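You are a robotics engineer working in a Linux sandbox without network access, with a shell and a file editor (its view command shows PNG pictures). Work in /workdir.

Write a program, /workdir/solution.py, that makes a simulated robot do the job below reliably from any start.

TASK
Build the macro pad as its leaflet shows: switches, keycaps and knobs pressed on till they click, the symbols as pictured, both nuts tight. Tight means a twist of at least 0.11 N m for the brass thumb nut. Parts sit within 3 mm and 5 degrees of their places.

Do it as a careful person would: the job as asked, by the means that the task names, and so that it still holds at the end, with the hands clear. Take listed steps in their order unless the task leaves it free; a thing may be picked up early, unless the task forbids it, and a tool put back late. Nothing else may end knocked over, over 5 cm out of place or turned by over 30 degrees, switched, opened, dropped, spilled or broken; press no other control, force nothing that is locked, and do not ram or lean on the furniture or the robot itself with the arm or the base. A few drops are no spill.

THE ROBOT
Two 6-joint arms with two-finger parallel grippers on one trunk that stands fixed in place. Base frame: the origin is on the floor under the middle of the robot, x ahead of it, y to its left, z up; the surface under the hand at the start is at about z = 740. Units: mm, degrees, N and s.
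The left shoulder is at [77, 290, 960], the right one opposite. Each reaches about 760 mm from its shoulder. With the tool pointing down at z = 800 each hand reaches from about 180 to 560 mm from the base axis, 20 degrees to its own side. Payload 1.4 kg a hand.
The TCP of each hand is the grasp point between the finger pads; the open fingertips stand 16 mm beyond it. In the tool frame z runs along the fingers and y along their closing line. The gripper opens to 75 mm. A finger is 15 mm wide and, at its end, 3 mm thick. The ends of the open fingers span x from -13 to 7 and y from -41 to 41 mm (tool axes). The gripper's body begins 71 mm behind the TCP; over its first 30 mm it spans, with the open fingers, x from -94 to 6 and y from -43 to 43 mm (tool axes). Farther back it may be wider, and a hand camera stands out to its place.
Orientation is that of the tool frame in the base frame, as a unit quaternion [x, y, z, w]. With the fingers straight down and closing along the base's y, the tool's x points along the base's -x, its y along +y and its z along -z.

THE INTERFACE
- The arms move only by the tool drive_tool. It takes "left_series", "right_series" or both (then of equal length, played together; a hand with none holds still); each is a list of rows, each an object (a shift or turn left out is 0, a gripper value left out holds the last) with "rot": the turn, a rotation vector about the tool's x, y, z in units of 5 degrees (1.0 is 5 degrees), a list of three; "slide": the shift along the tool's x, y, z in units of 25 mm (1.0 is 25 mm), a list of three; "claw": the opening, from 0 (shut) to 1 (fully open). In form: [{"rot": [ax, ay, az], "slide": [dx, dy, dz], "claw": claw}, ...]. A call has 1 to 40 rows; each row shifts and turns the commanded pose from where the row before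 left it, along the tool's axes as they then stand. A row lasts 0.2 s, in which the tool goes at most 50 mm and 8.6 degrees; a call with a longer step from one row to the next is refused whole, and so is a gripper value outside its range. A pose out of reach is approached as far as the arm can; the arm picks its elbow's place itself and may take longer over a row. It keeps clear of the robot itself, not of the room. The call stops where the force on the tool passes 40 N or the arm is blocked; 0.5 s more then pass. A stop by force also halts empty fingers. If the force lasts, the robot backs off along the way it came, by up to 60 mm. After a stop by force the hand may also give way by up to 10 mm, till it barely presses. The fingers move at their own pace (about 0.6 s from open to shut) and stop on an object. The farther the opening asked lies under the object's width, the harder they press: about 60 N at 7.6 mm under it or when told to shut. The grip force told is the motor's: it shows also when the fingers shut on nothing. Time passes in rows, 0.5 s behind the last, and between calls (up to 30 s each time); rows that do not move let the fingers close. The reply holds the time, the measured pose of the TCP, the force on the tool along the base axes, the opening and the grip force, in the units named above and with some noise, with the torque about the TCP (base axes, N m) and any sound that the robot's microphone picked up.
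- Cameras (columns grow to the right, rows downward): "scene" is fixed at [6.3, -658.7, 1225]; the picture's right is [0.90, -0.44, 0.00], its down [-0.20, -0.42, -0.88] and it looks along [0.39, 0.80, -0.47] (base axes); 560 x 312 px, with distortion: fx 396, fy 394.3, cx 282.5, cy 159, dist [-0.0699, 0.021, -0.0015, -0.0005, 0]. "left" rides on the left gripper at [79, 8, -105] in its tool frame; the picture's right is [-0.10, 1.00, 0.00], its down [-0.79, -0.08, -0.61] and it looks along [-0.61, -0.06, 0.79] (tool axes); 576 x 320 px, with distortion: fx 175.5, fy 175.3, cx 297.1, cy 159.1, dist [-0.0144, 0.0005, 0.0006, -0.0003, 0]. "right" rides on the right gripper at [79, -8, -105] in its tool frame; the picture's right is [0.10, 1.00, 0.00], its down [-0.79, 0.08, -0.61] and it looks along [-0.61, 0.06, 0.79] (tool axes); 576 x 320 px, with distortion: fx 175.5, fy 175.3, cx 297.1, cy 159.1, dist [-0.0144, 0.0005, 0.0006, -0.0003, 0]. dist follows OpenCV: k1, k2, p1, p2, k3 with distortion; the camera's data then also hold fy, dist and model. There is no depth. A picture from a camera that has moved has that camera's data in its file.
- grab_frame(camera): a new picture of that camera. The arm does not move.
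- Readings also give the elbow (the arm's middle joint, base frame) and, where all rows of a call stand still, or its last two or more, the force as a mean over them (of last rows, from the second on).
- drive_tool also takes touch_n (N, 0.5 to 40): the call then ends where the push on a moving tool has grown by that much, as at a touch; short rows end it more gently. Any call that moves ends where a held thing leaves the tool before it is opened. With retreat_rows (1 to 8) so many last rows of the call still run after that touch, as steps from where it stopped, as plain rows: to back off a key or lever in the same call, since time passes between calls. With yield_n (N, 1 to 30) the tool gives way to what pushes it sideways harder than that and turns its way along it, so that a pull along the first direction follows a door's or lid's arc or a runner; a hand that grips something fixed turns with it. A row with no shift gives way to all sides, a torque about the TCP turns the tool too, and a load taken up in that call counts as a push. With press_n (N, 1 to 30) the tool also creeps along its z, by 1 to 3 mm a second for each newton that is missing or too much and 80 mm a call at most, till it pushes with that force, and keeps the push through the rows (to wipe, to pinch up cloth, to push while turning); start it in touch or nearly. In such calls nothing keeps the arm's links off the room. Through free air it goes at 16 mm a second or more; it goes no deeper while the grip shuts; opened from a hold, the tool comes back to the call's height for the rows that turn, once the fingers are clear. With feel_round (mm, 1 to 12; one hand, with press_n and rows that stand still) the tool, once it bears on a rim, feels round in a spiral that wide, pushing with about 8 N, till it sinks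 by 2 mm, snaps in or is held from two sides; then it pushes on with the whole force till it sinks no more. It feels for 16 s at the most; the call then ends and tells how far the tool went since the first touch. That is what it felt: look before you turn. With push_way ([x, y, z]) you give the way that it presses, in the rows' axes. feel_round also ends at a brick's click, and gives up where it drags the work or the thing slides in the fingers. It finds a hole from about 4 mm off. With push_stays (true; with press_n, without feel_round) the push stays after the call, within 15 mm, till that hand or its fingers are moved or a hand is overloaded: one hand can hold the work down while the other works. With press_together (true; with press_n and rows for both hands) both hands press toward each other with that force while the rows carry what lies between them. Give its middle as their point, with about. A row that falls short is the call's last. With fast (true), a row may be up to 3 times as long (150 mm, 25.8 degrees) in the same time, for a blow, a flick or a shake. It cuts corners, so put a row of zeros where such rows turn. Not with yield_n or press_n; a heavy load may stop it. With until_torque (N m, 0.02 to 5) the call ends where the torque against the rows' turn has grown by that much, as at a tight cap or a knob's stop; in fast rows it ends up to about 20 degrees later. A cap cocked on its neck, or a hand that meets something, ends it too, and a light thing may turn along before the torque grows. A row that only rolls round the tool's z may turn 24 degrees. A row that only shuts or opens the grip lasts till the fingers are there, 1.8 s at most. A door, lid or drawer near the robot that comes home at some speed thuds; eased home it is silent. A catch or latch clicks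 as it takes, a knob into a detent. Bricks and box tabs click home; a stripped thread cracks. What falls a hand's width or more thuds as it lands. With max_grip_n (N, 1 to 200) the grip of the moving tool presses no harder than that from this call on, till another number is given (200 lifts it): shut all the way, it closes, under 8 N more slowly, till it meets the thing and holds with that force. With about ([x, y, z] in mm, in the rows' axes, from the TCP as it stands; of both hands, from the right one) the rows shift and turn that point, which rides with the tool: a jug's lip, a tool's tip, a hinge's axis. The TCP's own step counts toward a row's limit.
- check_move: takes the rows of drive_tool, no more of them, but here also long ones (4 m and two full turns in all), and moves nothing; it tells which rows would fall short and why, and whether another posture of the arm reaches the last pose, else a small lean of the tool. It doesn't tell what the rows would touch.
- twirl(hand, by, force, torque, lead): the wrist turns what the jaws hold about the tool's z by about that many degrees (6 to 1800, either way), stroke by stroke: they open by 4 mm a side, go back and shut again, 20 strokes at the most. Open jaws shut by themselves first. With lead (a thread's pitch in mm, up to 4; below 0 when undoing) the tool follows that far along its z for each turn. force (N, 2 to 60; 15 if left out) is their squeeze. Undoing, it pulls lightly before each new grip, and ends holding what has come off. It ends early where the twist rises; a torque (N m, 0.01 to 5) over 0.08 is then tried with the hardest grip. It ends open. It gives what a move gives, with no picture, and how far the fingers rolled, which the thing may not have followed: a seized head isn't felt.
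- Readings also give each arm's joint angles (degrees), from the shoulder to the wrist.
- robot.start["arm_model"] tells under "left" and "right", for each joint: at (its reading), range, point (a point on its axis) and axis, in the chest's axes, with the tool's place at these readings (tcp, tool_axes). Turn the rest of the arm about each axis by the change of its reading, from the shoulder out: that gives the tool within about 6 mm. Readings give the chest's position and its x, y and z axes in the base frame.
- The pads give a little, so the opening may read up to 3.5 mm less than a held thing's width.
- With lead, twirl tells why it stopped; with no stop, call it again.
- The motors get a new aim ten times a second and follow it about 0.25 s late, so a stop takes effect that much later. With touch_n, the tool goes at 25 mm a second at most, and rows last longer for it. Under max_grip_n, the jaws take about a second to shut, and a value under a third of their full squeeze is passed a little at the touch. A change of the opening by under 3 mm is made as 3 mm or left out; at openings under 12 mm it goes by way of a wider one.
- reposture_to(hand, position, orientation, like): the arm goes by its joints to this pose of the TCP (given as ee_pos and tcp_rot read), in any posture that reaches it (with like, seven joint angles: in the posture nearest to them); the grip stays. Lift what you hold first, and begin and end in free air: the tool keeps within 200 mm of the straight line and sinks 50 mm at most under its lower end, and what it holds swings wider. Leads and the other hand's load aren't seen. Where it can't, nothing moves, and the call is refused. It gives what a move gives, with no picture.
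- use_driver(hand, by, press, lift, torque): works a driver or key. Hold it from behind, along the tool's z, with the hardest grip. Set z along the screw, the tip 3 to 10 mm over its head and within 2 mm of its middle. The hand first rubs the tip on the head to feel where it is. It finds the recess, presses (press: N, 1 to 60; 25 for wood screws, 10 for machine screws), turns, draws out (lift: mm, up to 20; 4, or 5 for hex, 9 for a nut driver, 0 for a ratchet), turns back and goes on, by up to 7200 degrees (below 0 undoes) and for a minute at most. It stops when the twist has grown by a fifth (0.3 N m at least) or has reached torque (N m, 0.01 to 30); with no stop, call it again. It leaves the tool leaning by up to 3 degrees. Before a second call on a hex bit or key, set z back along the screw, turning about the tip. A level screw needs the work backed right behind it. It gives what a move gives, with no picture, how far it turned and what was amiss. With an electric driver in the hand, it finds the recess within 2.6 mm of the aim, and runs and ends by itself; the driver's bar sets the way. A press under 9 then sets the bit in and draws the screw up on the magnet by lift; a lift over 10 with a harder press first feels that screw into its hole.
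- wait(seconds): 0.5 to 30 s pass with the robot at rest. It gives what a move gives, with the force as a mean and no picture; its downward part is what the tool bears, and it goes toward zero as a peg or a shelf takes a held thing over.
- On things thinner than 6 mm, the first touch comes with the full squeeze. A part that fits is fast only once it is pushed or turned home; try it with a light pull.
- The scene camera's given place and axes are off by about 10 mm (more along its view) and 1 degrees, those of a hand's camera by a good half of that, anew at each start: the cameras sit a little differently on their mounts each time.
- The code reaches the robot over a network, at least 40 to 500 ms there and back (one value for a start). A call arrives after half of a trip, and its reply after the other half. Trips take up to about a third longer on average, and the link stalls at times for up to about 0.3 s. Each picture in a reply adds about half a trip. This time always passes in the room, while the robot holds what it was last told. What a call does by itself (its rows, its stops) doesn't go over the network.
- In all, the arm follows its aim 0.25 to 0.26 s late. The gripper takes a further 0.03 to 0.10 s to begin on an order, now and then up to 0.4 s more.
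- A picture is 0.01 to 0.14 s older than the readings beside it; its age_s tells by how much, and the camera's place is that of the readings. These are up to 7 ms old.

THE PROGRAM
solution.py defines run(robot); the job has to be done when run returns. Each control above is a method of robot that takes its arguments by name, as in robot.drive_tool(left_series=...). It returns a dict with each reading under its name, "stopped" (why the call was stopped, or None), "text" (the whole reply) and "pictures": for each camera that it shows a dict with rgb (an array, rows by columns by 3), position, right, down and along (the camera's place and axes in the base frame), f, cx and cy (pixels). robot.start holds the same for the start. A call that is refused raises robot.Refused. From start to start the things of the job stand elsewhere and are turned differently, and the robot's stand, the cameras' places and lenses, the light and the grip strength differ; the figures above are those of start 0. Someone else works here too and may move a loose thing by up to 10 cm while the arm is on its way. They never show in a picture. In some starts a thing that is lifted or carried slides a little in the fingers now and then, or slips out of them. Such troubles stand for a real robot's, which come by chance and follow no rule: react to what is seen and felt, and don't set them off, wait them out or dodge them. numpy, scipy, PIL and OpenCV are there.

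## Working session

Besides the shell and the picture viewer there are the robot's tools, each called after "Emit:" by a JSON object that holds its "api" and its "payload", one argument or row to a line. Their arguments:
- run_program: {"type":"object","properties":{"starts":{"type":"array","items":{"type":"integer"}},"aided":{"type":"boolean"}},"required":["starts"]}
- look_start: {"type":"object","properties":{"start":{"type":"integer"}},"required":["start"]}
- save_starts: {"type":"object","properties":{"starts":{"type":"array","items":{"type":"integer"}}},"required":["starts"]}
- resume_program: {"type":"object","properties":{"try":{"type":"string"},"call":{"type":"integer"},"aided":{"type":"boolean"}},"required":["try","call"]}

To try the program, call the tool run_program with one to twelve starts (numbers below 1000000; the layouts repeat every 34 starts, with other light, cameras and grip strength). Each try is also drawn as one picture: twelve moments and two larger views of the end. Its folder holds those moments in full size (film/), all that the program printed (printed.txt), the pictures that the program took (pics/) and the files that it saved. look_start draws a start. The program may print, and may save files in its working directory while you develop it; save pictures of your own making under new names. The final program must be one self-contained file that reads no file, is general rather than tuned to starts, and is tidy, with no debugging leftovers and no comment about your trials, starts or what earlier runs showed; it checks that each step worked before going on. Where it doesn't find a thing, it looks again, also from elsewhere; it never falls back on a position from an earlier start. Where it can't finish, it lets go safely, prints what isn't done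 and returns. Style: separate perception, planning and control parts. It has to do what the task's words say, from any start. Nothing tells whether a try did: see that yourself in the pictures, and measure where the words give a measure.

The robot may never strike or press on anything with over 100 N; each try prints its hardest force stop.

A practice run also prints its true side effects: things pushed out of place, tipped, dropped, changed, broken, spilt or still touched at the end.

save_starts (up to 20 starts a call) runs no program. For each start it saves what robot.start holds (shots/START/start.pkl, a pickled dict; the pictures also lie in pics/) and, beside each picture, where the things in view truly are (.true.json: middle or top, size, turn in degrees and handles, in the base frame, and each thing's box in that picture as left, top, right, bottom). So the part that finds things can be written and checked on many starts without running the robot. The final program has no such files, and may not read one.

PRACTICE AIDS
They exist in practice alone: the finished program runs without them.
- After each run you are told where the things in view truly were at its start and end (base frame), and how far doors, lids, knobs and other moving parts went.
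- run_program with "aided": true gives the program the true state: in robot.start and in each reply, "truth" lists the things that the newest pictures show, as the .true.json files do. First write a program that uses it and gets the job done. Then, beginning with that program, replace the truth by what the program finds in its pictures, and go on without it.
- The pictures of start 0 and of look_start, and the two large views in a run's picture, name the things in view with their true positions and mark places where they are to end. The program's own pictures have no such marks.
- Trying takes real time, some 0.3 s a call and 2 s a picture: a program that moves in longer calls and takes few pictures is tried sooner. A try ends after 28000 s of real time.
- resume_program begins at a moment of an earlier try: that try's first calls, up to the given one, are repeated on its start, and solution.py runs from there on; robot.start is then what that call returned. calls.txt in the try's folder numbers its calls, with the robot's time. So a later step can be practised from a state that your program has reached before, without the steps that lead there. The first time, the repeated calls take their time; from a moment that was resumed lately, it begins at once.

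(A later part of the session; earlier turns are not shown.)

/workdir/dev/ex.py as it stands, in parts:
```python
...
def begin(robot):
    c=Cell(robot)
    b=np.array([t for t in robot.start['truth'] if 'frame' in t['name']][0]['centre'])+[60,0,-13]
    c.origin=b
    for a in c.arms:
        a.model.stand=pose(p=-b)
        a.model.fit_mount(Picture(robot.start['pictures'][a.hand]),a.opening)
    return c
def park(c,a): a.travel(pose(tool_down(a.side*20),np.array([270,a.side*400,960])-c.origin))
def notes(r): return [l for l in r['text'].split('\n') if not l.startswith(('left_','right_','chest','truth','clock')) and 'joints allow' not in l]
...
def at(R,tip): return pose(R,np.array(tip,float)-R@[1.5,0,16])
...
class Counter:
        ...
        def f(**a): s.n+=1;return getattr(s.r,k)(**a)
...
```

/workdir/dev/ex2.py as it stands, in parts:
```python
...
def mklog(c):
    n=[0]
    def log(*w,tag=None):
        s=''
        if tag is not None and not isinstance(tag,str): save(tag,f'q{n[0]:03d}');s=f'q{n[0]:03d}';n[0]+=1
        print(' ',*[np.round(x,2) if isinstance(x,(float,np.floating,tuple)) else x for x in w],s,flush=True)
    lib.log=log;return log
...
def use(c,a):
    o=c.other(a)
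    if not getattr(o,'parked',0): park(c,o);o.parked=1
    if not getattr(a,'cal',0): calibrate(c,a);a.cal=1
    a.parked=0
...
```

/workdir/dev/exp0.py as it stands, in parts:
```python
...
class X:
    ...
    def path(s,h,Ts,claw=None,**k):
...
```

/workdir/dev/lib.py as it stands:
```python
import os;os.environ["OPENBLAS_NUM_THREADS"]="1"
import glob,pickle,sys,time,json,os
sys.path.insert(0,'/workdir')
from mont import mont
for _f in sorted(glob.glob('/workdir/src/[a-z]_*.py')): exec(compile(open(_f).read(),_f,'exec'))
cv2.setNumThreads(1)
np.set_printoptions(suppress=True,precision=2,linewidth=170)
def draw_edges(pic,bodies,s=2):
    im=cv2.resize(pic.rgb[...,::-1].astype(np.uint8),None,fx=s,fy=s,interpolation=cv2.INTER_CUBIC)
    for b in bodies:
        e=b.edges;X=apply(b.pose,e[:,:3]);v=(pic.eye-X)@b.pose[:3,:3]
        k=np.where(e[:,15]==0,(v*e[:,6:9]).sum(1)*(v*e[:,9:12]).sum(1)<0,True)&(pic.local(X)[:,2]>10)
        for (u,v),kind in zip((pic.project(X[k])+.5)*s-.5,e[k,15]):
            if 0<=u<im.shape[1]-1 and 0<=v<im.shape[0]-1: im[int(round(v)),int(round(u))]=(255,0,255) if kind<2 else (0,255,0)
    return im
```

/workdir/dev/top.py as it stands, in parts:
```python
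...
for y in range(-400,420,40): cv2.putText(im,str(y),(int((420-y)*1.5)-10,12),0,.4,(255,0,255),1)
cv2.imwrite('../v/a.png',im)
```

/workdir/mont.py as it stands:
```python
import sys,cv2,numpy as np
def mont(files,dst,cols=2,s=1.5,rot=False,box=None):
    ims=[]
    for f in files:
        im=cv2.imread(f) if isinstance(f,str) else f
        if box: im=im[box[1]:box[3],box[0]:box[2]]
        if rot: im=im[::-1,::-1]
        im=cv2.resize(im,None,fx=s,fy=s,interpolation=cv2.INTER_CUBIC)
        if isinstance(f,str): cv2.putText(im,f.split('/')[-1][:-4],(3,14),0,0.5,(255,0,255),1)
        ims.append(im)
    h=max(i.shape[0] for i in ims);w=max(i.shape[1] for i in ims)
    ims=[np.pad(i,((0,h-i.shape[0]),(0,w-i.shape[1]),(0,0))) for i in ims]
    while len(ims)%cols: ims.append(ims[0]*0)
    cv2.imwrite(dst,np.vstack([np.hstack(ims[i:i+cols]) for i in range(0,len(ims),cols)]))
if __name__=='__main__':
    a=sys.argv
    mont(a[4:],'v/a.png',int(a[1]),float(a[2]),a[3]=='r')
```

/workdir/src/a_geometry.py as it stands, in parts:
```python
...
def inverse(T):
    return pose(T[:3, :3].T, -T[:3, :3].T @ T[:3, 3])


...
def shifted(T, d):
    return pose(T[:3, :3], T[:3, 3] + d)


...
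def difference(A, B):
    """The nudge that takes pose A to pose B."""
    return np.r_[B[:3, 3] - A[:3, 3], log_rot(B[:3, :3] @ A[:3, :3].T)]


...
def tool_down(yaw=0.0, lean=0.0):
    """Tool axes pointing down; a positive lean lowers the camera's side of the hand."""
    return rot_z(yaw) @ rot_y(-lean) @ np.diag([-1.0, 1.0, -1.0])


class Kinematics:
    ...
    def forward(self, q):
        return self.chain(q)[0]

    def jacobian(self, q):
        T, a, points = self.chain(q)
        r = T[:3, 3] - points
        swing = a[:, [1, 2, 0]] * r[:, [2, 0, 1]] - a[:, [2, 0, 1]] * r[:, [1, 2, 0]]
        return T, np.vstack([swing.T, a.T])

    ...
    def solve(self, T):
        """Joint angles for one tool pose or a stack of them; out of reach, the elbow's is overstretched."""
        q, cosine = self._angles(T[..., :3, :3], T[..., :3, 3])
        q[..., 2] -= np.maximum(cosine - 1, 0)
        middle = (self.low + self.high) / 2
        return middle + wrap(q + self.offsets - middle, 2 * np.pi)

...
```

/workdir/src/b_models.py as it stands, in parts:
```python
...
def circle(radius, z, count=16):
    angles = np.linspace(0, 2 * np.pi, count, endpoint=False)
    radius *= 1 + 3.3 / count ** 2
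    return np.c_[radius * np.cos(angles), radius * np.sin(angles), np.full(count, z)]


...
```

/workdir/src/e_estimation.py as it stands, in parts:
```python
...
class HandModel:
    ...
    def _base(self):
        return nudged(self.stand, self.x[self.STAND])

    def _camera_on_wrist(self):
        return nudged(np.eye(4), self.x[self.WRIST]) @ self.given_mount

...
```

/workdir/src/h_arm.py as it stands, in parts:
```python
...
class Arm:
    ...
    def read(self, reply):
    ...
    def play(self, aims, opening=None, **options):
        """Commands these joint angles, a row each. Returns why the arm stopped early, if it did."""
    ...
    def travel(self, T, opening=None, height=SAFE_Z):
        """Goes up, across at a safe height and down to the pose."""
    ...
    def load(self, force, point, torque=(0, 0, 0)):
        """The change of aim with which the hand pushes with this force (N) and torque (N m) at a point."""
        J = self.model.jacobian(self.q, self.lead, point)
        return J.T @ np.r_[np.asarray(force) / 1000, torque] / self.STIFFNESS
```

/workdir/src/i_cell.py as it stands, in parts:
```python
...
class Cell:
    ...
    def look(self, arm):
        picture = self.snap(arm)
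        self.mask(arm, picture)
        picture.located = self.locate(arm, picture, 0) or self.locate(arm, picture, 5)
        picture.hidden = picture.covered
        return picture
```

Emit:
{"api": "run_program", "payload": {
  "starts": [22,29,4],
  "aided": true
}}

```text
start 22: the program crashed; ended at 132 s after 137 calls; force stops 0; side effects: none; picture: runs/021_start22/film.png
truly, at the start (base frame, mm): wooden top frame middle [365.0, 30.0, 765.0], turned -90.0 degrees; key switch middle [588.0, 254.0, 748.0], turned -147.0 degrees; key switch middle [306.0, 208.0, 760.0], turned 151.0 degrees; key switch middle [437.0, 236.0, 764.0], turned 134.0 degrees; key switch middle [397.0, 230.0, 760.0], turned -113.0 degrees; key switch middle [446.0, 378.0, 748.0], turned -138.0 degrees; brass thumb nut middle [267.0, 238.0, 747.0], turned 161.0 degrees; brass thumb nut middle [341.0, 316.0, 759.0], turned -147.0 degrees; white keycap middle [612.0, -206.0, 746.0], turned -179.0 degrees; green keycap middle [592.0, 38.0, 746.0], turned 49.0 degrees; red keycap middle [267.0, -276.0, 746.0], turned 30.0 degrees; blue keycap middle [660.0, -238.0, 746.0], turned -36.0 degrees; yellow keycap middle [305.0, -324.0, 746.0], turned 60.0 degrees; encoder knob middle [293.0, 66.0, 748.0], turned 105.0 degrees; encoder knob middle [294.0, -224.0, 748.0], turned 104.0 degrees; macro pad board middle [425.0, 30.0, 751.0], turned -90.0 degrees
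truly, at the end (base frame, mm): wooden top frame middle [365.0, 30.0, 765.0], turned -90.0 degrees; key switch middle [306.0, 208.0, 760.0], turned 151.0 degrees; key switch middle [480.0, 112.0, 775.0], turned -1.0 degrees; key switch middle [397.0, 230.0, 760.0], turned -113.0 degrees; brass thumb nut middle [267.0, 238.0, 747.0], turned 161.0 degrees; brass thumb nut middle [341.0, 316.0, 759.0], turned -147.0 degrees; white keycap middle [612.0, -206.0, 746.0], turned -179.0 degrees; green keycap middle [592.0, 38.0, 746.0], turned 49.0 degrees; red keycap middle [267.0, -276.0, 746.0], turned 30.0 degrees; blue keycap middle [660.0, -238.0, 746.0], turned -36.0 degrees; yellow keycap middle [305.0, -324.0, 746.0], turned 60.0 degrees; encoder knob middle [293.0, 66.0, 748.0], turned 105.0 degrees; encoder knob middle [294.0, -224.0, 748.0], turned 104.0 degrees; macro pad case middle [480.0, 30.0, 770.0], turned -90.0 degrees; macro pad board middle [425.0, 30.0, 751.0], turned -90.0 degrees; macro pad leaflet middle [753.0, 49.0, 873.0], turned -83.0 degrees
  switch [ 12.  206.   11.5] direct 1.0 staged inf left 44.0 0.0 24.6 -90.0 cpu 1.09 
  hover 724.83 [ 12.61 206.53  11.49] 
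  closed 14.6 [ 1.41  0.   12.45] wanted [ 1.5  0.  13. ] 
  lifted 14.6 696.52 [ 0.61  0.19 12.52] 
  tap [0 0] [ 0.   -0.02  0.89] [ 0.91  0.9  -0.23] [ 1.57  0.17 -0.62] 2.5 [55.49 -0.01] q000
  tap [0 0] [ 0.21 -0.15  0.78] [ 2.44  1.09 -0.  ] [ 0.91  0.4  -0.74] 0.6 [55.46  0.05] q001
  tap [0.6 0. ] [ 0.01 -0.37  1.56] [ 0.41  0.04 -0.93] [ 0.36 -0.23 -1.8 ] 0.6 [55.6   0.09] q002
  tap [-0.44  0.41] [0.06 0.4  1.87] [ 0.19  1.35 -0.79] [-0.24  1.45 -0.72] -1.0 [55.58  0.05] q003
  tap [ 0.05 -0.6 ] [ 1.57 -0.68  0.37] [ 0.27 -1.66 -0.95] [-0.   -0.5  -3.93] 0.2 [55.65  0.12] q004
  push 4 [ 0.04 -1.74 -3.82] 4.9 [] 
  push 8 [-0.88 -2.75 -4.45] 6.8 [] 
  push 12 [-0.97 -2.36 -5.19] 12.2 [] 
  push 16 [-1.39 -2.77 -5.71] 18.2 [] 
Traceback (most recent call last):
  File "solution.py", line 13, in run
    h.push(-1.5,P,3,base);h.let_go(a.opening+6);log('truth',report(c,h,'switch'),c.case.pose[:2,3])
                                                ~~~^^^^^^^^^^^^^^^^^^^^^^^^^^^^^^^^^^^^^^^^^^^^^^^^
  File "/workdir/dev/ex2.py", line 9, in log
    print(' ',*[np.round(x,2) if isinstance(x,(float,np.floating,tuple)) else x for x in w],s,flush=True)
                ~~~~~~~~^^^^^
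ValueError: setting an array element with a sequence. The requested array has an inhomogeneous shape after 1 dimensions. The detected shape was (3,) + inhomogeneous part.

start 29: the program crashed; ended at 129 s after 94 calls; force stops 0; side effects: none; picture: runs/021_start29/film.png
truly, at the start (base frame, mm): wooden top frame middle [315.0, -20.0, 765.0], turned -90.0 degrees; key switch middle [533.0, -23.0, 748.0], turned -24.0 degrees; key switch middle [282.0, 264.0, 760.0], turned 175.0 degrees; key switch middle [540.0, 84.0, 748.0], turned -49.0 degrees; key switch middle [323.0, 186.0, 760.0], turned 26.0 degrees; key switch middle [370.0, 335.0, 748.0], turned -65.0 degrees; brass thumb nut middle [520.0, 23.0, 747.0], turned -118.0 degrees; brass thumb nut middle [535.0, 195.0, 747.0], turned -150.0 degrees; white keycap middle [541.0, -172.0, 746.0], turned -102.0 degrees; green keycap middle [475.0, -204.0, 758.0], turned -45.0 degrees; red keycap middle [208.0, -336.0, 746.0], turned 175.0 degrees; blue keycap middle [552.0, -258.0, 746.0], turned -128.0 degrees; yellow keycap middle [396.0, -314.0, 758.0], turned -158.0 degrees; encoder knob middle [257.0, -200.0, 760.0], turned -180.0 degrees; encoder knob middle [480.0, -356.0, 748.0], turned 165.0 degrees; macro pad case middle [430.0, -20.0, 770.0], turned -90.0 degrees
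truly, at the end (base frame, mm): wooden top frame middle [315.0, -20.0, 765.0], turned -90.0 degrees; key switch middle [533.0, -23.0, 748.0], turned -24.0 degrees; key switch middle [282.0, 264.0, 760.0], turned 175.0 degrees; key switch middle [540.0, 84.0, 748.0], turned -49.0 degrees; key switch middle [429.0, 62.0, 775.0], turned 1.0 degrees; key switch middle [370.0, 335.0, 748.0], turned -65.0 degrees; brass thumb nut middle [520.0, 23.0, 747.0], turned -118.0 degrees; brass thumb nut middle [535.0, 195.0, 747.0], turned -150.0 degrees; white keycap middle [541.0, -172.0, 746.0], turned -102.0 degrees; green keycap middle [475.0, -204.0, 758.0], turned -45.0 degrees; red keycap middle [208.0, -336.0, 746.0], turned 175.0 degrees; blue keycap middle [552.0, -258.0, 746.0], turned -128.0 degrees; yellow keycap middle [396.0, -314.0, 758.0], turned -158.0 degrees; encoder knob middle [257.0, -200.0, 760.0], turned -180.0 degrees; encoder knob middle [480.0, -356.0, 748.0], turned 165.0 degrees; macro pad case middle [430.0, -20.0, 770.0], turned -90.0 degrees
  switch [-52. 206.   8.] direct 1.0 staged inf left -64.0 0.0 24.6 -90.0 cpu 1.41 
  hover 451.37 [-51.83 205.52   8.  ] 
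  closed 14.5 [ 1.52  0.   13.21] wanted [ 1.5  0.  13. ] 
  lifted 14.5 559.51 [ 0.68  0.02 13.33] 
  tap [0 0] [-0.06 -0.14  1.05] [-0.07 -0.37 -1.36] [ 1.51 -0.15 -1.41] 0.8 [55.62  0.01] q000
  tap [0 0] [-1.07 -0.72  0.49] [-1.06  0.34 -1.77] [-0.81 -0.85 -1.7 ] 2.1 [55.62  0.07] q001
  tap [0.6 0. ] [0.97 0.41 1.74] [ 1.38 -1.35 -1.32] [ 1.22 -0.44 -2.14] 1.0 [55.56  0.03] q002
  tap [-0.44  0.41] [-0.28  0.56  1.51] [ 1.86 -0.06 -1.17] [ 0.74 -0.88 -4.49] 1.9 [55.59  0.09] q003
  push 4 [ 0.25 -0.57 -5.55] 6.0 [] 
  push 8 [ 0.11 -0.25 -6.07] 12.1 [] 
  push 12 [-1.18 -1.32 -6.78] 16.5 [] 
  push 16 [-1.31 -0.81 -7.28] 18.2 [] 
Traceback (most recent call last):
  File "solution.py", line 13, in run
    h.push(-1.5,P,3,base);h.let_go(a.opening+6);log('truth',report(c,h,'switch'),c.case.pose[:2,3])
                                                ~~~^^^^^^^^^^^^^^^^^^^^^^^^^^^^^^^^^^^^^^^^^^^^^^^^
  File "/workdir/dev/ex2.py", line 9, in log
    print(' ',*[np.round(x,2) if isinstance(x,(float,np.floating,tuple)) else x for x in w],s,flush=True)
                ~~~~~~~~^^^^^
ValueError: setting an array element with a sequence. The requested array has an inhomogeneous shape after 1 dimensions. The detected shape was (3,) + inhomogeneous part.

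start 4: the program crashed; ended at 240 s after 273 calls; force stops 0; side effects: pad switch3 is still touched; picture: runs/021_start4/film.png
truly, at the start (base frame, mm): wooden top frame middle [415.0, -20.0, 765.0], turned -90.0 degrees; key switch middle [332.0, 190.0, 748.0], turned -179.0 degrees; key switch middle [587.0, -96.0, 760.0], turned 103.0 degrees; key switch middle [315.0, 237.0, 748.0], turned -43.0 degrees; key switch middle [533.0, 158.0, 760.0], turned -12.0 degrees; key switch middle [386.0, 298.0, 748.0], turned -44.0 degrees; brass thumb nut middle [343.0, 6.0, 747.0], turned -116.0 degrees; brass thumb nut middle [443.0, 194.0, 759.0], turned 77.0 degrees; white keycap middle [331.0, -144.0, 746.0], turned -58.0 degrees; green keycap middle [458.0, -219.0, 758.0], turned -111.0 degrees; red keycap middle [401.0, -273.0, 758.0], turned 6.0 degrees; blue keycap middle [682.0, -280.0, 746.0], turned 172.0 degrees; yellow keycap middle [398.0, -311.0, 758.0], turned -40.0 degrees; encoder knob middle [367.0, -228.0, 760.0], turned 178.0 degrees; encoder knob middle [565.0, -358.0, 748.0], turned -62.0 degrees; macro pad board middle [475.0, -20.0, 751.0], turned -90.0 degrees
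truly, at the end (base frame, mm): wooden top frame middle [415.0, -20.0, 765.0], turned -90.0 degrees; key switch middle [332.0, 190.0, 748.0], turned -179.0 degrees; key switch middle [587.0, -96.0, 760.0], turned 103.0 degrees; key switch middle [315.0, 237.0, 748.0], turned -43.0 degrees; key switch middle [530.0, 63.0, 779.0], turned -90.0 degrees; key switch middle [386.0, 298.0, 748.0], turned -44.0 degrees; brass thumb nut middle [343.0, 6.0, 747.0], turned -116.0 degrees; brass thumb nut middle [443.0, 194.0, 759.0], turned 77.0 degrees; white keycap middle [331.0, -144.0, 746.0], turned -58.0 degrees; green keycap middle [458.0, -219.0, 758.0], turned -111.0 degrees; red keycap middle [401.0, -273.0, 758.0], turned 6.0 degrees; blue keycap middle [682.0, -280.0, 746.0], turned 172.0 degrees; yellow keycap middle [398.0, -311.0, 758.0], turned -40.0 degrees; encoder knob middle [367.0, -228.0, 760.0], turned 178.0 degrees; encoder knob middle [565.0, -358.0, 748.0], turned -62.0 degrees; macro pad case middle [530.0, -20.0, 770.0], turned -90.0 degrees
  switch [ 58. 178.   8.] direct 3.27 staged inf left -12.0 20.0 24.6 -90.0 cpu 1.21 
  hover 546.47 [ 58.63 178.02   8.01] 
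  closed 14.6 [ 4.52  0.   12.29] wanted [ 4.  0. 13.] 
  lifted 14.6 603.5 [ 4.66  0.42 12.23] 
  tap [0 0] [1.33 0.48 0.51] [ 0.59  0.42 -2.16] [ 0.77  0.57 -2.27] 0.8 [55.77 -0.84] q000
  tap [0 0] [ 0.98 -0.26  1.64] [ 2.62 -1.47  0.56] [ 2.34 -0.93  0.26] 3.8 [55.65 -0.75] q001
  tap [0.6 0. ] [ 2.25 -0.63  2.62] [ 2.32 -0.39  0.1 ] [ 2.25 -0.74  0.2 ] 2.0 [55.5  -0.92] q002
  tap [-0.44  0.41] [-2.76  0.88  0.68] [-2.13  0.18 -0.7 ] [ 1.33 -0.43 -0.63] 3.0 [55.41 -0.97] q003
  tap [ 0.05 -0.6 ] [ 0.15 -0.39  1.42] [-0.62 -0.5  -0.75] [-0.02 -0.34 -0.57] 3.2 [55.44 -0.99] q004
  tap [0.37 0.48] [-1.7   0.86 -0.36] [ 0.02  0.6  -1.19] [ 0.62  0.83 -1.86] 2.0 [55.38 -0.95] q005
  tap [1.2 0. ] [ 1.16 -0.35  1.58] [ 1.4  -0.5  -0.88] [ 1.23 -0.43 -0.57] 1.8 [55.34 -0.98] q006
  tap [-0.88  0.81] [-1.29  0.89  1.95] [ 0.46  1.12 -0.38] [ 1.36 -0.31 -0.63] 1.9 [55.38 -0.98] q007
  tap [ 0.1 -1.2] [-0.85 -1.99  0.88] [ 1.22 -2.87 -0.56] [ 1.32 -2.76 -0.49] 1.6 [55.35 -0.96] q008
  tap [0.73 0.95] [0.86 1.31 1.58] [ 4.14 -0.04  2.04] [4.53 0.22 0.21] 0.9 [55.28 -0.94] q009
  tap [-1.18 -0.21] [-1.72  1.36 -0.25] [-1.73  0.1  -0.02] [-1.38  0.78 -0.4 ] 0.9 [55.23 -0.98] q010
  tap [ 1.01 -0.64] [ 1.03 -0.86  2.58] [ 0.43 -1.16 -1.17] [ 0.78 -0.84 -0.84] 1.3 [55.32 -0.95] q011
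  tap [-0.31  1.16] [0.92 0.54 1.48] [0.99 0.76 0.84] [ 0.13  1.33 -1.4 ] 2.5 [55.3 -1. ] q012
Traceback (most recent call last):
  File "solution.py", line 9, in run
    h.enter(seat,yaw,lean);base=a.aim;a.heard=[];P=seat.at(0)[:3,3]
    ~~~~~~~^^^^^^^^^^^^^^^
  File "/workdir/src/j_skills.py", line 141, in enter
    raise Trouble(f"the {kind.name} does not go in")
lib.Trouble: the switch does not go in
```

```bash
cd /workdir; python3 - <<'E'
p='/workdir/dev/ex2.py';s=open(p).read()
s=s.replace('''        print(' ',*[np.round(x,2) if isinstance(x,(float,np.floating,tuple)) else x for x in w],s,flush=True)
''','''        print(c.robot.n,*[np.round(x,2) if isinstance(x,(float,np.floating)) else x for x in w],s,flush=True,file=F)
''').replace("    n=[0]\n","    n=[0];F=open('log.txt','a')\n")
s+='''
def guarded(f):
    def run(robot):
        import traceback
        try: f(robot)
        except Exception as e:
            print(repr(e));print(''.join(traceback.format_exc().splitlines(True)[-14:]),file=open('log.txt','a'))
    return run
'''
open(p,'w').write(s)
E
cat > dev/pr.sh <<'E'
#!/bin/bash
cd /workdir; n=$(ls runs | tail -1 | cut -c1-3); for d in runs/${n}_*$4; do echo "== $d"; grep -E "${3:-.}" $d/log.txt | cut -c1-${1:-200} | tail -${2:-60}; done
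E
cat > solution.py <<'E'
import sys; sys.path.insert(0,'/workdir/dev')
from ex2 import *
@guarded
def run(robot):
    robot=Counter(robot);c=begin(robot);log=mklog(c);a=c.arms[0];use(c,a)
    a.travel(at(tool_down(-90,0),(30,82,75)));c.look(a);c.look(a)
    base=a.q.copy();D=[];amp=np.radians([.8,1.4,1.4,1.4,1.2,1.2])*[1,1,-1,1,1,1]
    def rec(tag,pic):
        d=dict(tag=tag,aim=a.aim.copy(),q=a.q.copy(),raw=np.array(a.reply['left_joint angles']),pos=a.reply['left_ee_pos'],rot=a.reply['left_tcp_rot'],F=a.force,tq=a.reply['left_wrist_torque'],clock=a.reply['clock'])
        if pic:
            p=c.look(a);d.update(cam=p.pose,rep=p.reported,cov=p.covariance,step=p.step)
        D.append(d)
    u=0
    for tag,step,rows,pic in (('fine',1/24,1,2),('coarse',1/6,1,1),('ramp',1/6,4,0)):
        for goal in (1,-1,1) if tag!='fine' else (1,-1,.9):
            while abs(goal-u)>step/2:
                u0=u;u+=step*np.sign(goal-u)
                a.play([base+amp*(u0+(u-u0)*(i+1)/rows) for i in range(rows)]);rec(tag,pic and len(D)%pic==0)
    for i in range(4): a.play([a.aim]*5);rec('still',1)
    pickle.dump((D,base,a.kinematics,a.model),open('id.pkl','wb'))
E
```

```text
(no output)
```

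Emit:
{"api": "run_program", "payload": {
  "starts": [22,4],
  "aided": true
}}

```text
start 22: the program ran to its end; ended at 190 s after 275 calls; force stops 0; side effects: none; picture: runs/022_start22/film.png
truly, at the start (base frame, mm): wooden top frame middle [365.0, 30.0, 765.0], turned -90.0 degrees; key switch middle [588.0, 254.0, 748.0], turned -147.0 degrees; key switch middle [306.0, 208.0, 760.0], turned 151.0 degrees; key switch middle [437.0, 236.0, 764.0], turned 134.0 degrees; key switch middle [397.0, 230.0, 760.0], turned -113.0 degrees; key switch middle [446.0, 378.0, 748.0], turned -138.0 degrees; brass thumb nut middle [267.0, 238.0, 747.0], turned 161.0 degrees; brass thumb nut middle [341.0, 316.0, 759.0], turned -147.0 degrees; white keycap middle [612.0, -206.0, 746.0], turned -179.0 degrees; green keycap middle [592.0, 38.0, 746.0], turned 49.0 degrees; red keycap middle [267.0, -276.0, 746.0], turned 30.0 degrees; blue keycap middle [660.0, -238.0, 746.0], turned -36.0 degrees; yellow keycap middle [305.0, -324.0, 746.0], turned 60.0 degrees; encoder knob middle [293.0, 66.0, 748.0], turned 105.0 degrees; encoder knob middle [294.0, -224.0, 748.0], turned 104.0 degrees; macro pad board middle [425.0, 30.0, 751.0], turned -90.0 degrees
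truly, at the end (base frame, mm): wooden top frame middle [365.0, 30.0, 765.0], turned -90.0 degrees; key switch middle [306.0, 208.0, 760.0], turned 151.0 degrees; key switch middle [437.0, 236.0, 764.0], turned 134.0 degrees; key switch middle [397.0, 230.0, 760.0], turned -113.0 degrees; brass thumb nut middle [267.0, 238.0, 747.0], turned 161.0 degrees; brass thumb nut middle [341.0, 316.0, 759.0], turned -147.0 degrees; white keycap middle [612.0, -206.0, 746.0], turned -179.0 degrees; green keycap middle [592.0, 38.0, 746.0], turned 49.0 degrees; red keycap middle [267.0, -276.0, 746.0], turned 30.0 degrees; blue keycap middle [660.0, -238.0, 746.0], turned -36.0 degrees; yellow keycap middle [305.0, -324.0, 746.0], turned 60.0 degrees; encoder knob middle [293.0, 66.0, 748.0], turned 105.0 degrees; encoder knob middle [294.0, -224.0, 748.0], turned 104.0 degrees; macro pad case middle [480.0, 30.0, 770.0], turned -90.0 degrees; macro pad board middle [425.0, 30.0, 751.0], turned -90.0 degrees; macro pad leaflet middle [753.0, 49.0, 873.0], turned -83.0 degrees

start 4: the program ran to its end; ended at 204 s after 275 calls; force stops 0; side effects: none; picture: runs/022_start4/film.png
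truly, at the start (base frame, mm): wooden top frame middle [415.0, -20.0, 765.0], turned -90.0 degrees; key switch middle [332.0, 190.0, 748.0], turned -179.0 degrees; key switch middle [587.0, -96.0, 760.0], turned 103.0 degrees; key switch middle [315.0, 237.0, 748.0], turned -43.0 degrees; key switch middle [533.0, 158.0, 760.0], turned -12.0 degrees; key switch middle [386.0, 298.0, 748.0], turned -44.0 degrees; brass thumb nut middle [343.0, 6.0, 747.0], turned -116.0 degrees; brass thumb nut middle [443.0, 194.0, 759.0], turned 77.0 degrees; white keycap middle [331.0, -144.0, 746.0], turned -58.0 degrees; green keycap middle [458.0, -219.0, 758.0], turned -111.0 degrees; red keycap middle [401.0, -273.0, 758.0], turned 6.0 degrees; blue keycap middle [682.0, -280.0, 746.0], turned 172.0 degrees; yellow keycap middle [398.0, -311.0, 758.0], turned -40.0 degrees; encoder knob middle [367.0, -228.0, 760.0], turned 178.0 degrees; encoder knob middle [565.0, -358.0, 748.0], turned -62.0 degrees; macro pad board middle [475.0, -20.0, 751.0], turned -90.0 degrees
truly, at the end (base frame, mm): wooden top frame middle [415.0, -20.0, 765.0], turned -90.0 degrees; key switch middle [332.0, 190.0, 748.0], turned -179.0 degrees; key switch middle [587.0, -96.0, 760.0], turned 103.0 degrees; key switch middle [315.0, 237.0, 748.0], turned -43.0 degrees; key switch middle [533.0, 158.0, 760.0], turned -12.0 degrees; key switch middle [386.0, 298.0, 748.0], turned -44.0 degrees; brass thumb nut middle [343.0, 6.0, 747.0], turned -116.0 degrees; brass thumb nut middle [443.0, 194.0, 759.0], turned 77.0 degrees; white keycap middle [331.0, -144.0, 746.0], turned -58.0 degrees; green keycap middle [458.0, -219.0, 758.0], turned -111.0 degrees; red keycap middle [401.0, -273.0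, 758.0], turned 6.0 degrees; yellow keycap middle [398.0, -311.0, 758.0], turned -40.0 degrees; encoder knob middle [367.0, -228.0, 760.0], turned 178.0 degrees; encoder knob middle [565.0, -358.0, 748.0], turned -62.0 degrees; macro pad case middle [530.0, -20.0, 770.0], turned -90.0 degrees; macro pad board middle [475.0, -20.0, 751.0], turned -90.0 degrees
```

```bash
cd /workdir/dev; cat plot.py; cat > id.py <<'E'
from lib import *
import lib;sys.modules['ex']=lib
def panel(series,title,w=260,h=230):
    im=np.full((h,w,3),255,np.uint8);A=np.vstack([s for s,_ in series]);lo,hi=A.min(0),A.max(0)
    for s,col in series:
        P=((s-lo)/(hi-lo+1e-9)*[w-20,-(h-30)]+[10,h-10]).astype(np.int32);cv2.polylines(im,[P],False,col,1,cv2.LINE_AA)
        for p in P: cv2.circle(im,tuple(p),1,col,-1)
    cv2.putText(im,title+' y %.2f..%.2f'%(lo[1],hi[1]),(3,12),0,.4,(0,0,0),1);return im
if __name__=='__main__':
  rows=[]
  for s in (22,4):
    D,base,K,M=pickle.load(open(f'../runs/022_start{s}/id.pkl','rb'))
    def S(tag,f): return np.array([f(d) for d in D if d['tag']==tag])
    rows.append(np.hstack([panel([(S(t,lambda d:np.degrees([d['aim'][j]-base[j],d['q'][j]-base[j]])),c) for t,c in (('fine',(0,0,255)),('coarse',(0,160,0)),('ramp',(255,0,0)))],f'q{j} vs aim') for j in range(6)]))
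    C=[d for d in D if 'cam' in d];fix=M._base();cw=M._camera_on_wrist()
    for d in C: d['qc']=K.solve(inverse(fix)@d['cam']@inverse(cw))
    rows.append(np.hstack([panel([(np.degrees([[d['aim'][j]-d['q'][j],d['qc'][j]-d['q'][j]] for d in C if d['tag']==t]),c) for t,c in (('fine',(0,0,255)),('coarse',(0,160,0)))],f'cam-q {j} vs lead') for j in range(6)]))
    print(np.degrees([d['q'] for d in D if d['tag']=='still']).round(3));print([d['pos'] for d in D if d['tag']=='still'],[d['raw'] for d in D if d['tag']=='still'][:2],[d['rep'][:3,3] for d in D if d['tag']=='still'],[d['cam'][:3,3] for d in D if d['tag']=='still'])
  cv2.imwrite('../v/a.png',np.vstack(rows))
E
python3 id.py
```

```text
import numpy as np,cv2
COL=[(0,0,220),(0,150,0),(220,0,0),(0,160,220),(200,0,200),(150,150,0),(0,0,0),(120,120,120)]
def plot(series,title='',w=520,h=300,xl=None,yl=None,line=True):
    im=np.full((h,w,3),255,np.uint8)
    X=np.concatenate([np.ravel(s[0]) for s in series]);Y=np.concatenate([np.ravel(s[1]) for s in series])
    x0,x1=xl or (X.min(),X.max()+1e-9);y0,y1=yl or (Y.min(),Y.max()+1e-9)
    f=lambda x,y:(int(45+(x-x0)/(x1-x0)*(w-55)),int(h-20-(y-y0)/(y1-y0)*(h-40)))
    for t in np.linspace(0,1,5):
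        y=y0+t*(y1-y0);x=x0+t*(x1-x0)
        cv2.line(im,f(x0,y),f(x1,y),(225,)*3);cv2.putText(im,'%.2f'%y,(0,f(x0,y)[1]+4),0,.38,(0,0,0));cv2.putText(im,'%.1f'%x,(f(x,y0)[0]-15,h-5),0,.38,(0,0,0))
    for i,(xs,ys) in enumerate(series):
        P=[f(a,b) for a,b in zip(xs,ys)]
        for j,p in enumerate(P):
            cv2.circle(im,p,2,COL[i%8],-1)
            if j and line: cv2.line(im,P[j-1],p,COL[i%8],1,cv2.LINE_AA)
    cv2.putText(im,title,(50,14),0,.45,(0,0,0));return im
[[ 32.37  48.45  67.13  65.65  92.6  -63.76]
 [ 32.38  48.5   67.07  65.66  92.61 -63.72]
 [ 32.38  48.5   67.06  65.65  92.6  -63.72]
 [ 32.38  48.5   67.06  65.65  92.6  -63.72]]
[[456.6, 104.2, 845.5], [456.8, 104.1, 845.4], [456.8, 104.0, 845.4], [456.8, 104.0, 845.4]] [array([ 32.4,  48.5,   0. ,  67.1,  65.6,  92.6, -63.8]), array([ 32.4,  48.5,   0. ,  67.1,  65.7,  92.6, -63.7])] [array([473.6, 177. , 953.5]), array([473.6, 176.9, 953.5]), array([473.6, 176.8, 953.5]), array([473.6, 176.7, 953.4])] [array([ 41.5 , 155.86, 187.39]), array([ 41.53, 155.7 , 187.33]), array([ 41.55, 155.67, 187.3 ]), array([ 41.54, 155.56, 187.29])]
[[ 34.9   71.71  21.61  83.22  92.88 -57.9 ]
 [ 34.92  71.67  21.68  83.19  92.87 -57.89]
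 [ 34.93  71.69  21.68  83.18  92.9  -57.89]
 [ 34.94  71.69  21.68  83.18  92.9  -57.88]]
[[504.1, 45.9, 849.3], [504.0, 45.8, 849.3], [504.0, 45.8, 849.2], [503.9, 45.7, 849.1]] [array([ 34.9,  71.7,   0. ,  21.6,  83.2,  92.9, -57.9]), array([ 34.9,  71.7,   0. ,  21.7,  83.2,  92.9, -57.9])] [array([508.1, 124.7, 954.6]), array([508. , 124.7, 954.5]), array([507.9, 124.6, 954.5]), array([507.9, 124.5, 954.4])] [array([ 33.99, 156.36, 213.2 ]), array([ 33.99, 156.29, 213.16]), array([ 34.  , 156.21, 213.07]), array([ 33.88, 156.12, 213.04])]
```

View /workdir/v/a.png

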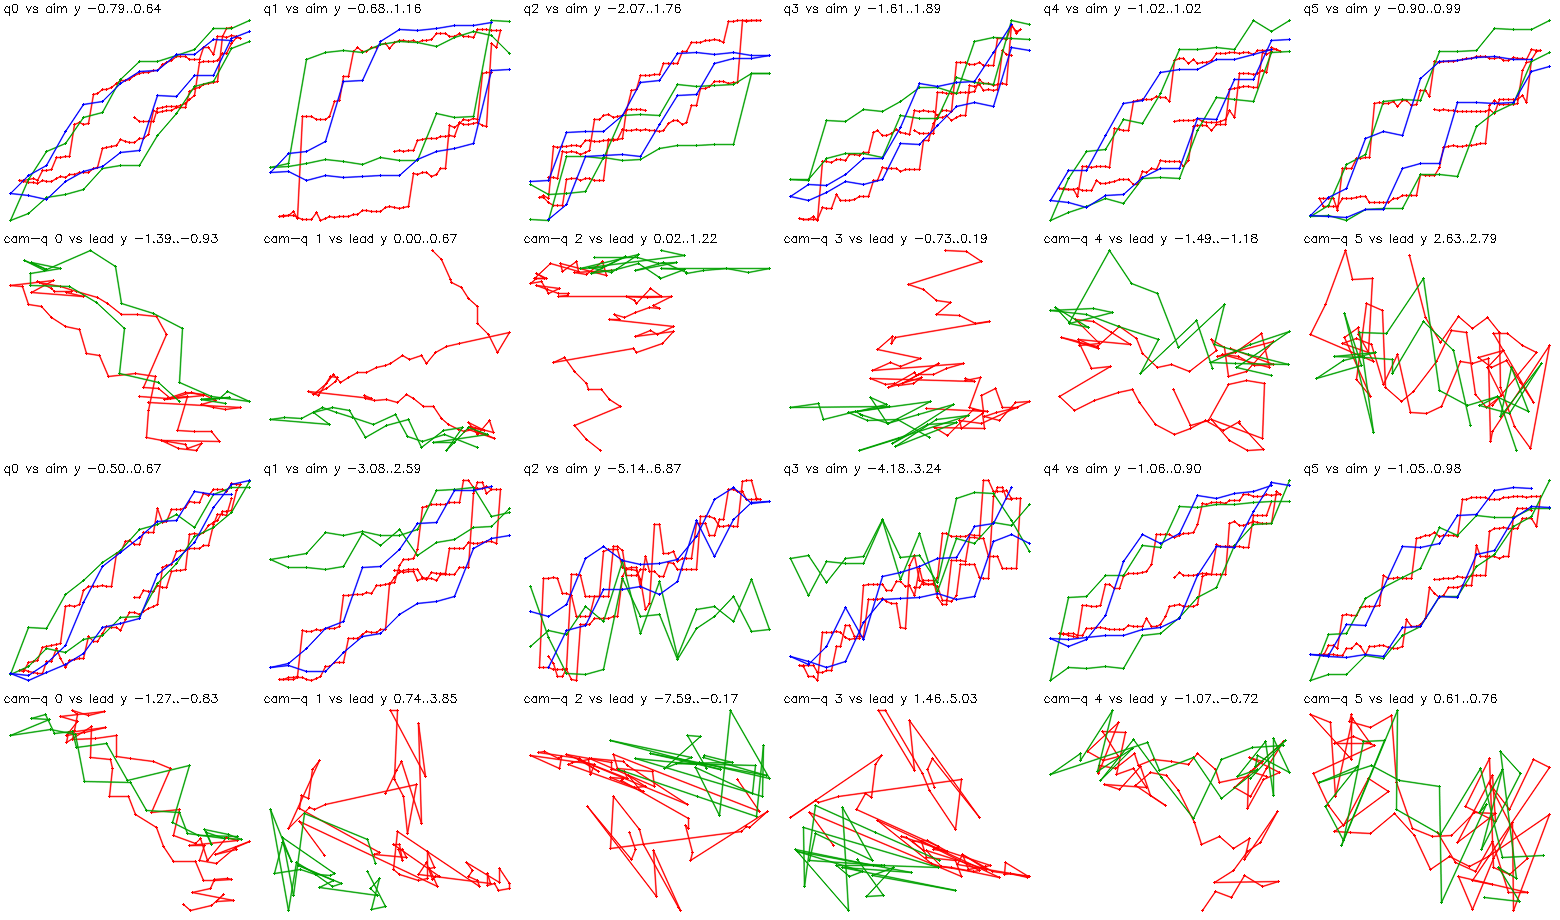

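```bash
cd /workdir/dev; cat > id2.py <<'E'
from id import *
rows=[]
for s in (22,4):
    D,base,K,M=pickle.load(open(f'../runs/022_start{s}/id.pkl','rb'))
    D=[d for d in D if d['tag']=='fine'];t=np.arange(len(D))
    q=np.degrees([d['q']-base for d in D]);aim=np.degrees([d['aim']-base for d in D])
    X=np.array([difference(K.forward(d['aim']),K.forward(d['q'])) for d in D]);X[:,3:]*=57.3
    F=np.array([np.r_[d['F'],d['tq']] for d in D])
    tau=np.array([K.jacobian(d['q'])[1].T@np.r_[d['F']/1000,d['tq']] for d in D])
    cols=[(0,0,255),(0,160,0),(255,0,0),(0,160,220),(200,0,200),(150,150,0)]
    rows.append(np.hstack([panel([(np.c_[t,q[:,j]+(j*.5)],cols[j]) for j in range(6)],'q',780,300),panel([(np.c_[t,(aim-q)[:,j]+2*j*(1+(s==4))],cols[j]) for j in range(6)],'lead',780,300)]))
    rows.append(np.hstack([panel([(np.c_[t,X[:,j]],cols[j]) for j in range(3)],'xyz-cmd',780,200),panel([(np.c_[t,tau[:,j]*[1,1,1,5,5,5][j]+2*j],cols[j]) for j in range(6)],'tau',780,200)]))
cv2.imwrite('../v/a.png',np.vstack(rows))
E
python3 id2.py
```

```text
(no output)
```

View /workdir/v/a.png

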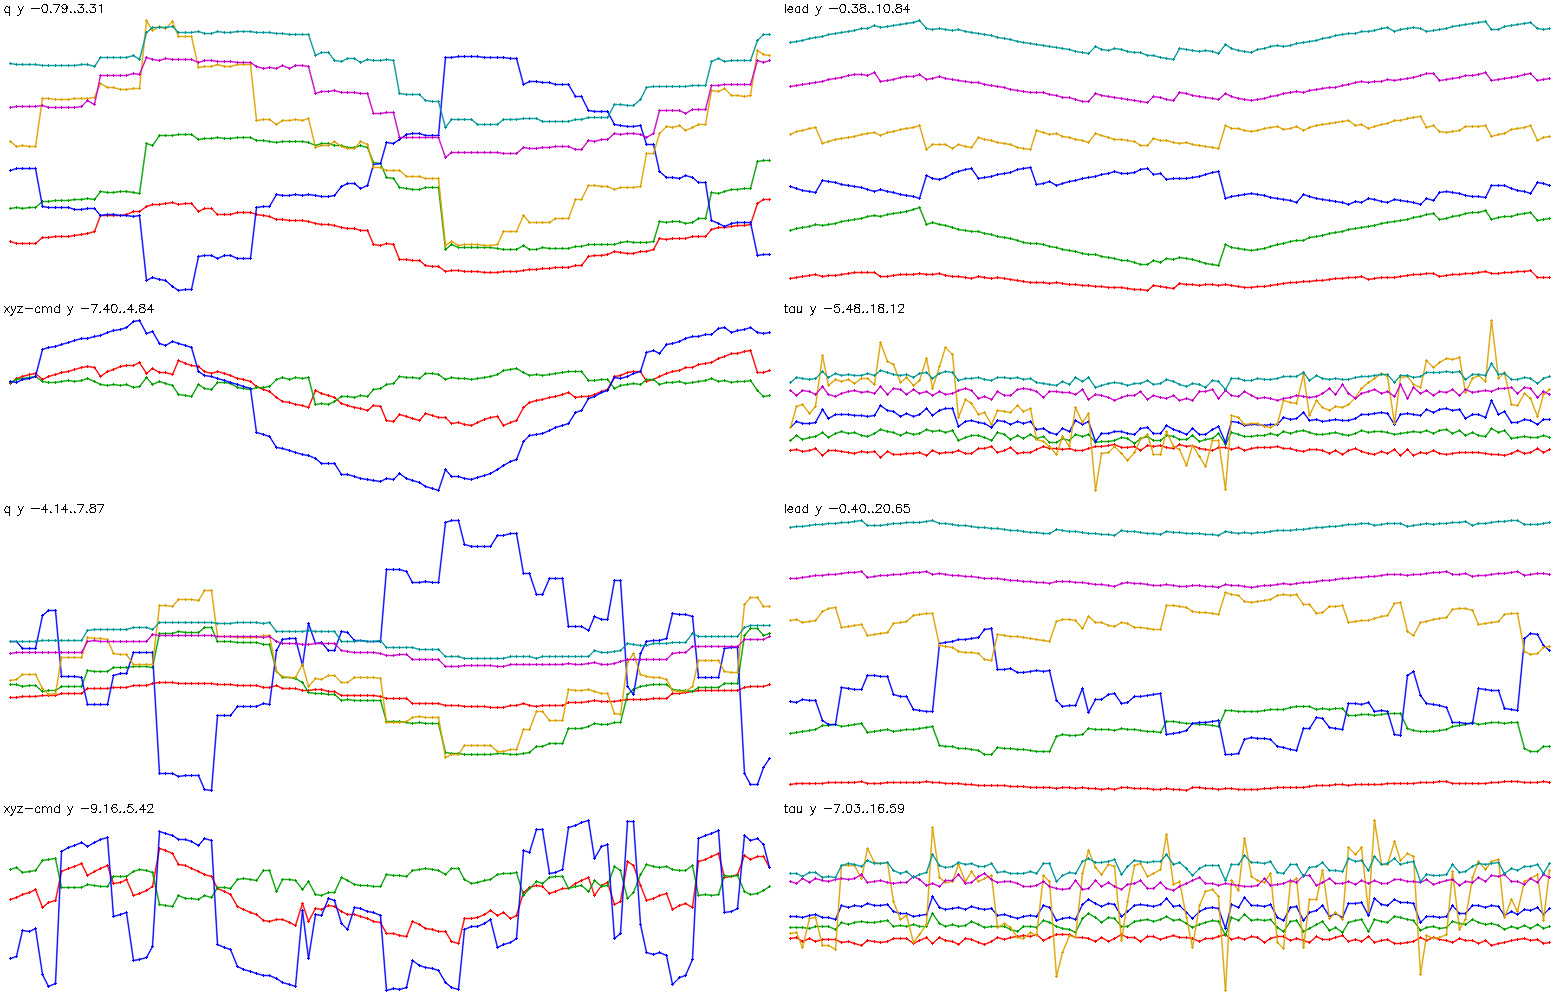

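```bash
cd /workdir; cat > solution.py <<'E'
import sys; sys.path.insert(0,'/workdir/dev')
from ex2 import *
@guarded
def run(robot):
    robot=Counter(robot);c=begin(robot);log=mklog(c);a=c.arms[0];park(c,c.arms[1])
    a.travel(at(tool_down(-90,0),(30,82,75)));D=[]
    def rec(tag):
        D.append(dict(tag=tag,aim=a.aim.copy(),q=a.q.copy(),F=a.force,text=notes(a.reply),clock=a.reply['clock']))
    base=a.aim.copy()
    for i in range(30): a.play([base+np.radians(.002)*(-1)**i]);rec('tiny')
    log(a.reply['text'][:1500])
    for j,step in ((5,.05),(4,.05),(3,.05),(0,.025),(2,.06)):
        for i in range(45): a.play([a.aim+np.radians(step)*np.eye(6)[j]]);rec(f'j{j}')
    for tag,d in (('x',(-.25,0,0)),('z',(0,0,.4))):
        for i in range(45): a.play([a.kinematics.solve(shifted(a.command,d))]);rec(tag)
    pickle.dump((D,base,a.kinematics,a.model),open('id.pkl','wb'))
E
cat > dev/id3.py <<'E'
from id import *
rows=[];cols=[(0,0,255),(0,160,0),(255,0,0),(0,160,220),(200,0,200),(150,150,0)]
for f in sorted(glob.glob(f'../runs/{sys.argv[1]}_*/id.pkl')):
    D,base,K,M=pickle.load(open(f,'rb'));P=[]
    for tag in dict.fromkeys(d['tag'] for d in D):
        E=[d for d in D if d['tag']==tag];q=np.degrees([d['q']-E[0]['q'] for d in E]);t=np.arange(len(E))
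        P.append(panel([(np.c_[t,q[:,j]],cols[j]) for j in range(6)],tag,380,220))
    P+=[P[0]*0]*(-len(P)%4);rows+=[np.hstack(P[i:i+4]) for i in range(0,len(P),4)]
    print({t for d in D for t in d['text']})
cv2.imwrite('../v/a.png',np.vstack(rows))
E
```

```text
(no output)
```

Emit:
{"api": "run_program", "payload": {
  "starts": [22,4],
  "aided": true
}}

```text
start 22: the program ran to its end; ended at 284 s after 347 calls; force stops 0; side effects: none; picture: runs/023_start22/film.png
truly, at the start (base frame, mm): wooden top frame middle [365.0, 30.0, 765.0], turned -90.0 degrees; key switch middle [588.0, 254.0, 748.0], turned -147.0 degrees; key switch middle [306.0, 208.0, 760.0], turned 151.0 degrees; key switch middle [437.0, 236.0, 764.0], turned 134.0 degrees; key switch middle [397.0, 230.0, 760.0], turned -113.0 degrees; key switch middle [446.0, 378.0, 748.0], turned -138.0 degrees; brass thumb nut middle [267.0, 238.0, 747.0], turned 161.0 degrees; brass thumb nut middle [341.0, 316.0, 759.0], turned -147.0 degrees; white keycap middle [612.0, -206.0, 746.0], turned -179.0 degrees; green keycap middle [592.0, 38.0, 746.0], turned 49.0 degrees; red keycap middle [267.0, -276.0, 746.0], turned 30.0 degrees; blue keycap middle [660.0, -238.0, 746.0], turned -36.0 degrees; yellow keycap middle [305.0, -324.0, 746.0], turned 60.0 degrees; encoder knob middle [293.0, 66.0, 748.0], turned 105.0 degrees; encoder knob middle [294.0, -224.0, 748.0], turned 104.0 degrees; macro pad board middle [425.0, 30.0, 751.0], turned -90.0 degrees
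truly, at the end (base frame, mm): wooden top frame middle [365.0, 30.0, 765.0], turned -90.0 degrees; key switch middle [588.0, 254.0, 748.0], turned -147.0 degrees; key switch middle [306.0, 208.0, 760.0], turned 151.0 degrees; key switch middle [437.0, 236.0, 764.0], turned 134.0 degrees; key switch middle [397.0, 230.0, 760.0], turned -113.0 degrees; key switch middle [446.0, 378.0, 748.0], turned -138.0 degrees; brass thumb nut middle [267.0, 238.0, 747.0], turned 161.0 degrees; brass thumb nut middle [341.0, 316.0, 759.0], turned -147.0 degrees; white keycap middle [612.0, -206.0, 746.0], turned -179.0 degrees; green keycap middle [592.0, 38.0, 746.0], turned 49.0 degrees; red keycap middle [267.0, -276.0, 746.0], turned 30.0 degrees; blue keycap middle [660.0, -238.0, 746.0], turned -36.0 degrees; yellow keycap middle [305.0, -324.0, 746.0], turned 60.0 degrees; encoder knob middle [293.0, 66.0, 748.0], turned 105.0 degrees; encoder knob middle [294.0, -224.0, 748.0], turned 104.0 degrees; macro pad board middle [425.0, 30.0, 751.0], turned -90.0 degrees

start 4: the program ran to its end; ended at 297 s after 347 calls; force stops 0; side effects: none; picture: runs/023_start4/film.png
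truly, at the start (base frame, mm): wooden top frame middle [415.0, -20.0, 765.0], turned -90.0 degrees; key switch middle [332.0, 190.0, 748.0], turned -179.0 degrees; key switch middle [587.0, -96.0, 760.0], turned 103.0 degrees; key switch middle [315.0, 237.0, 748.0], turned -43.0 degrees; key switch middle [533.0, 158.0, 760.0], turned -12.0 degrees; key switch middle [386.0, 298.0, 748.0], turned -44.0 degrees; brass thumb nut middle [343.0, 6.0, 747.0], turned -116.0 degrees; brass thumb nut middle [443.0, 194.0, 759.0], turned 77.0 degrees; white keycap middle [331.0, -144.0, 746.0], turned -58.0 degrees; green keycap middle [458.0, -219.0, 758.0], turned -111.0 degrees; red keycap middle [401.0, -273.0, 758.0], turned 6.0 degrees; blue keycap middle [682.0, -280.0, 746.0], turned 172.0 degrees; yellow keycap middle [398.0, -311.0, 758.0], turned -40.0 degrees; encoder knob middle [367.0, -228.0, 760.0], turned 178.0 degrees; encoder knob middle [565.0, -358.0, 748.0], turned -62.0 degrees; macro pad board middle [475.0, -20.0, 751.0], turned -90.0 degrees
truly, at the end (base frame, mm): wooden top frame middle [415.0, -20.0, 765.0], turned -90.0 degrees; key switch middle [332.0, 190.0, 748.0], turned -179.0 degrees; key switch middle [587.0, -96.0, 760.0], turned 103.0 degrees; key switch middle [315.0, 237.0, 748.0], turned -43.0 degrees; key switch middle [533.0, 158.0, 760.0], turned -12.0 degrees; key switch middle [386.0, 298.0, 748.0], turned -44.0 degrees; brass thumb nut middle [343.0, 6.0, 747.0], turned -116.0 degrees; brass thumb nut middle [443.0, 194.0, 759.0], turned 77.0 degrees; white keycap middle [331.0, -144.0, 746.0], turned -58.0 degrees; green keycap middle [458.0, -219.0, 758.0], turned -111.0 degrees; red keycap middle [401.0, -273.0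, 758.0], turned 6.0 degrees; blue keycap middle [682.0, -280.0, 746.0], turned 172.0 degrees; yellow keycap middle [398.0, -311.0, 758.0], turned -40.0 degrees; encoder knob middle [367.0, -228.0, 760.0], turned 178.0 degrees; encoder knob middle [565.0, -358.0, 748.0], turned -62.0 degrees; macro pad case middle [530.0, -20.0, 770.0], turned -90.0 degrees
```

```bash
cd /workdir/dev; python3 id3.py 023; grep -v -E "^(left_|right_|chest|truth)" ../runs/023_start4/log.txt | cut -c1-300
```

```text
set()
set()
32 clock: 31.6
left joints allow a turn about the tool's z of: [60.0, 0.0]
```

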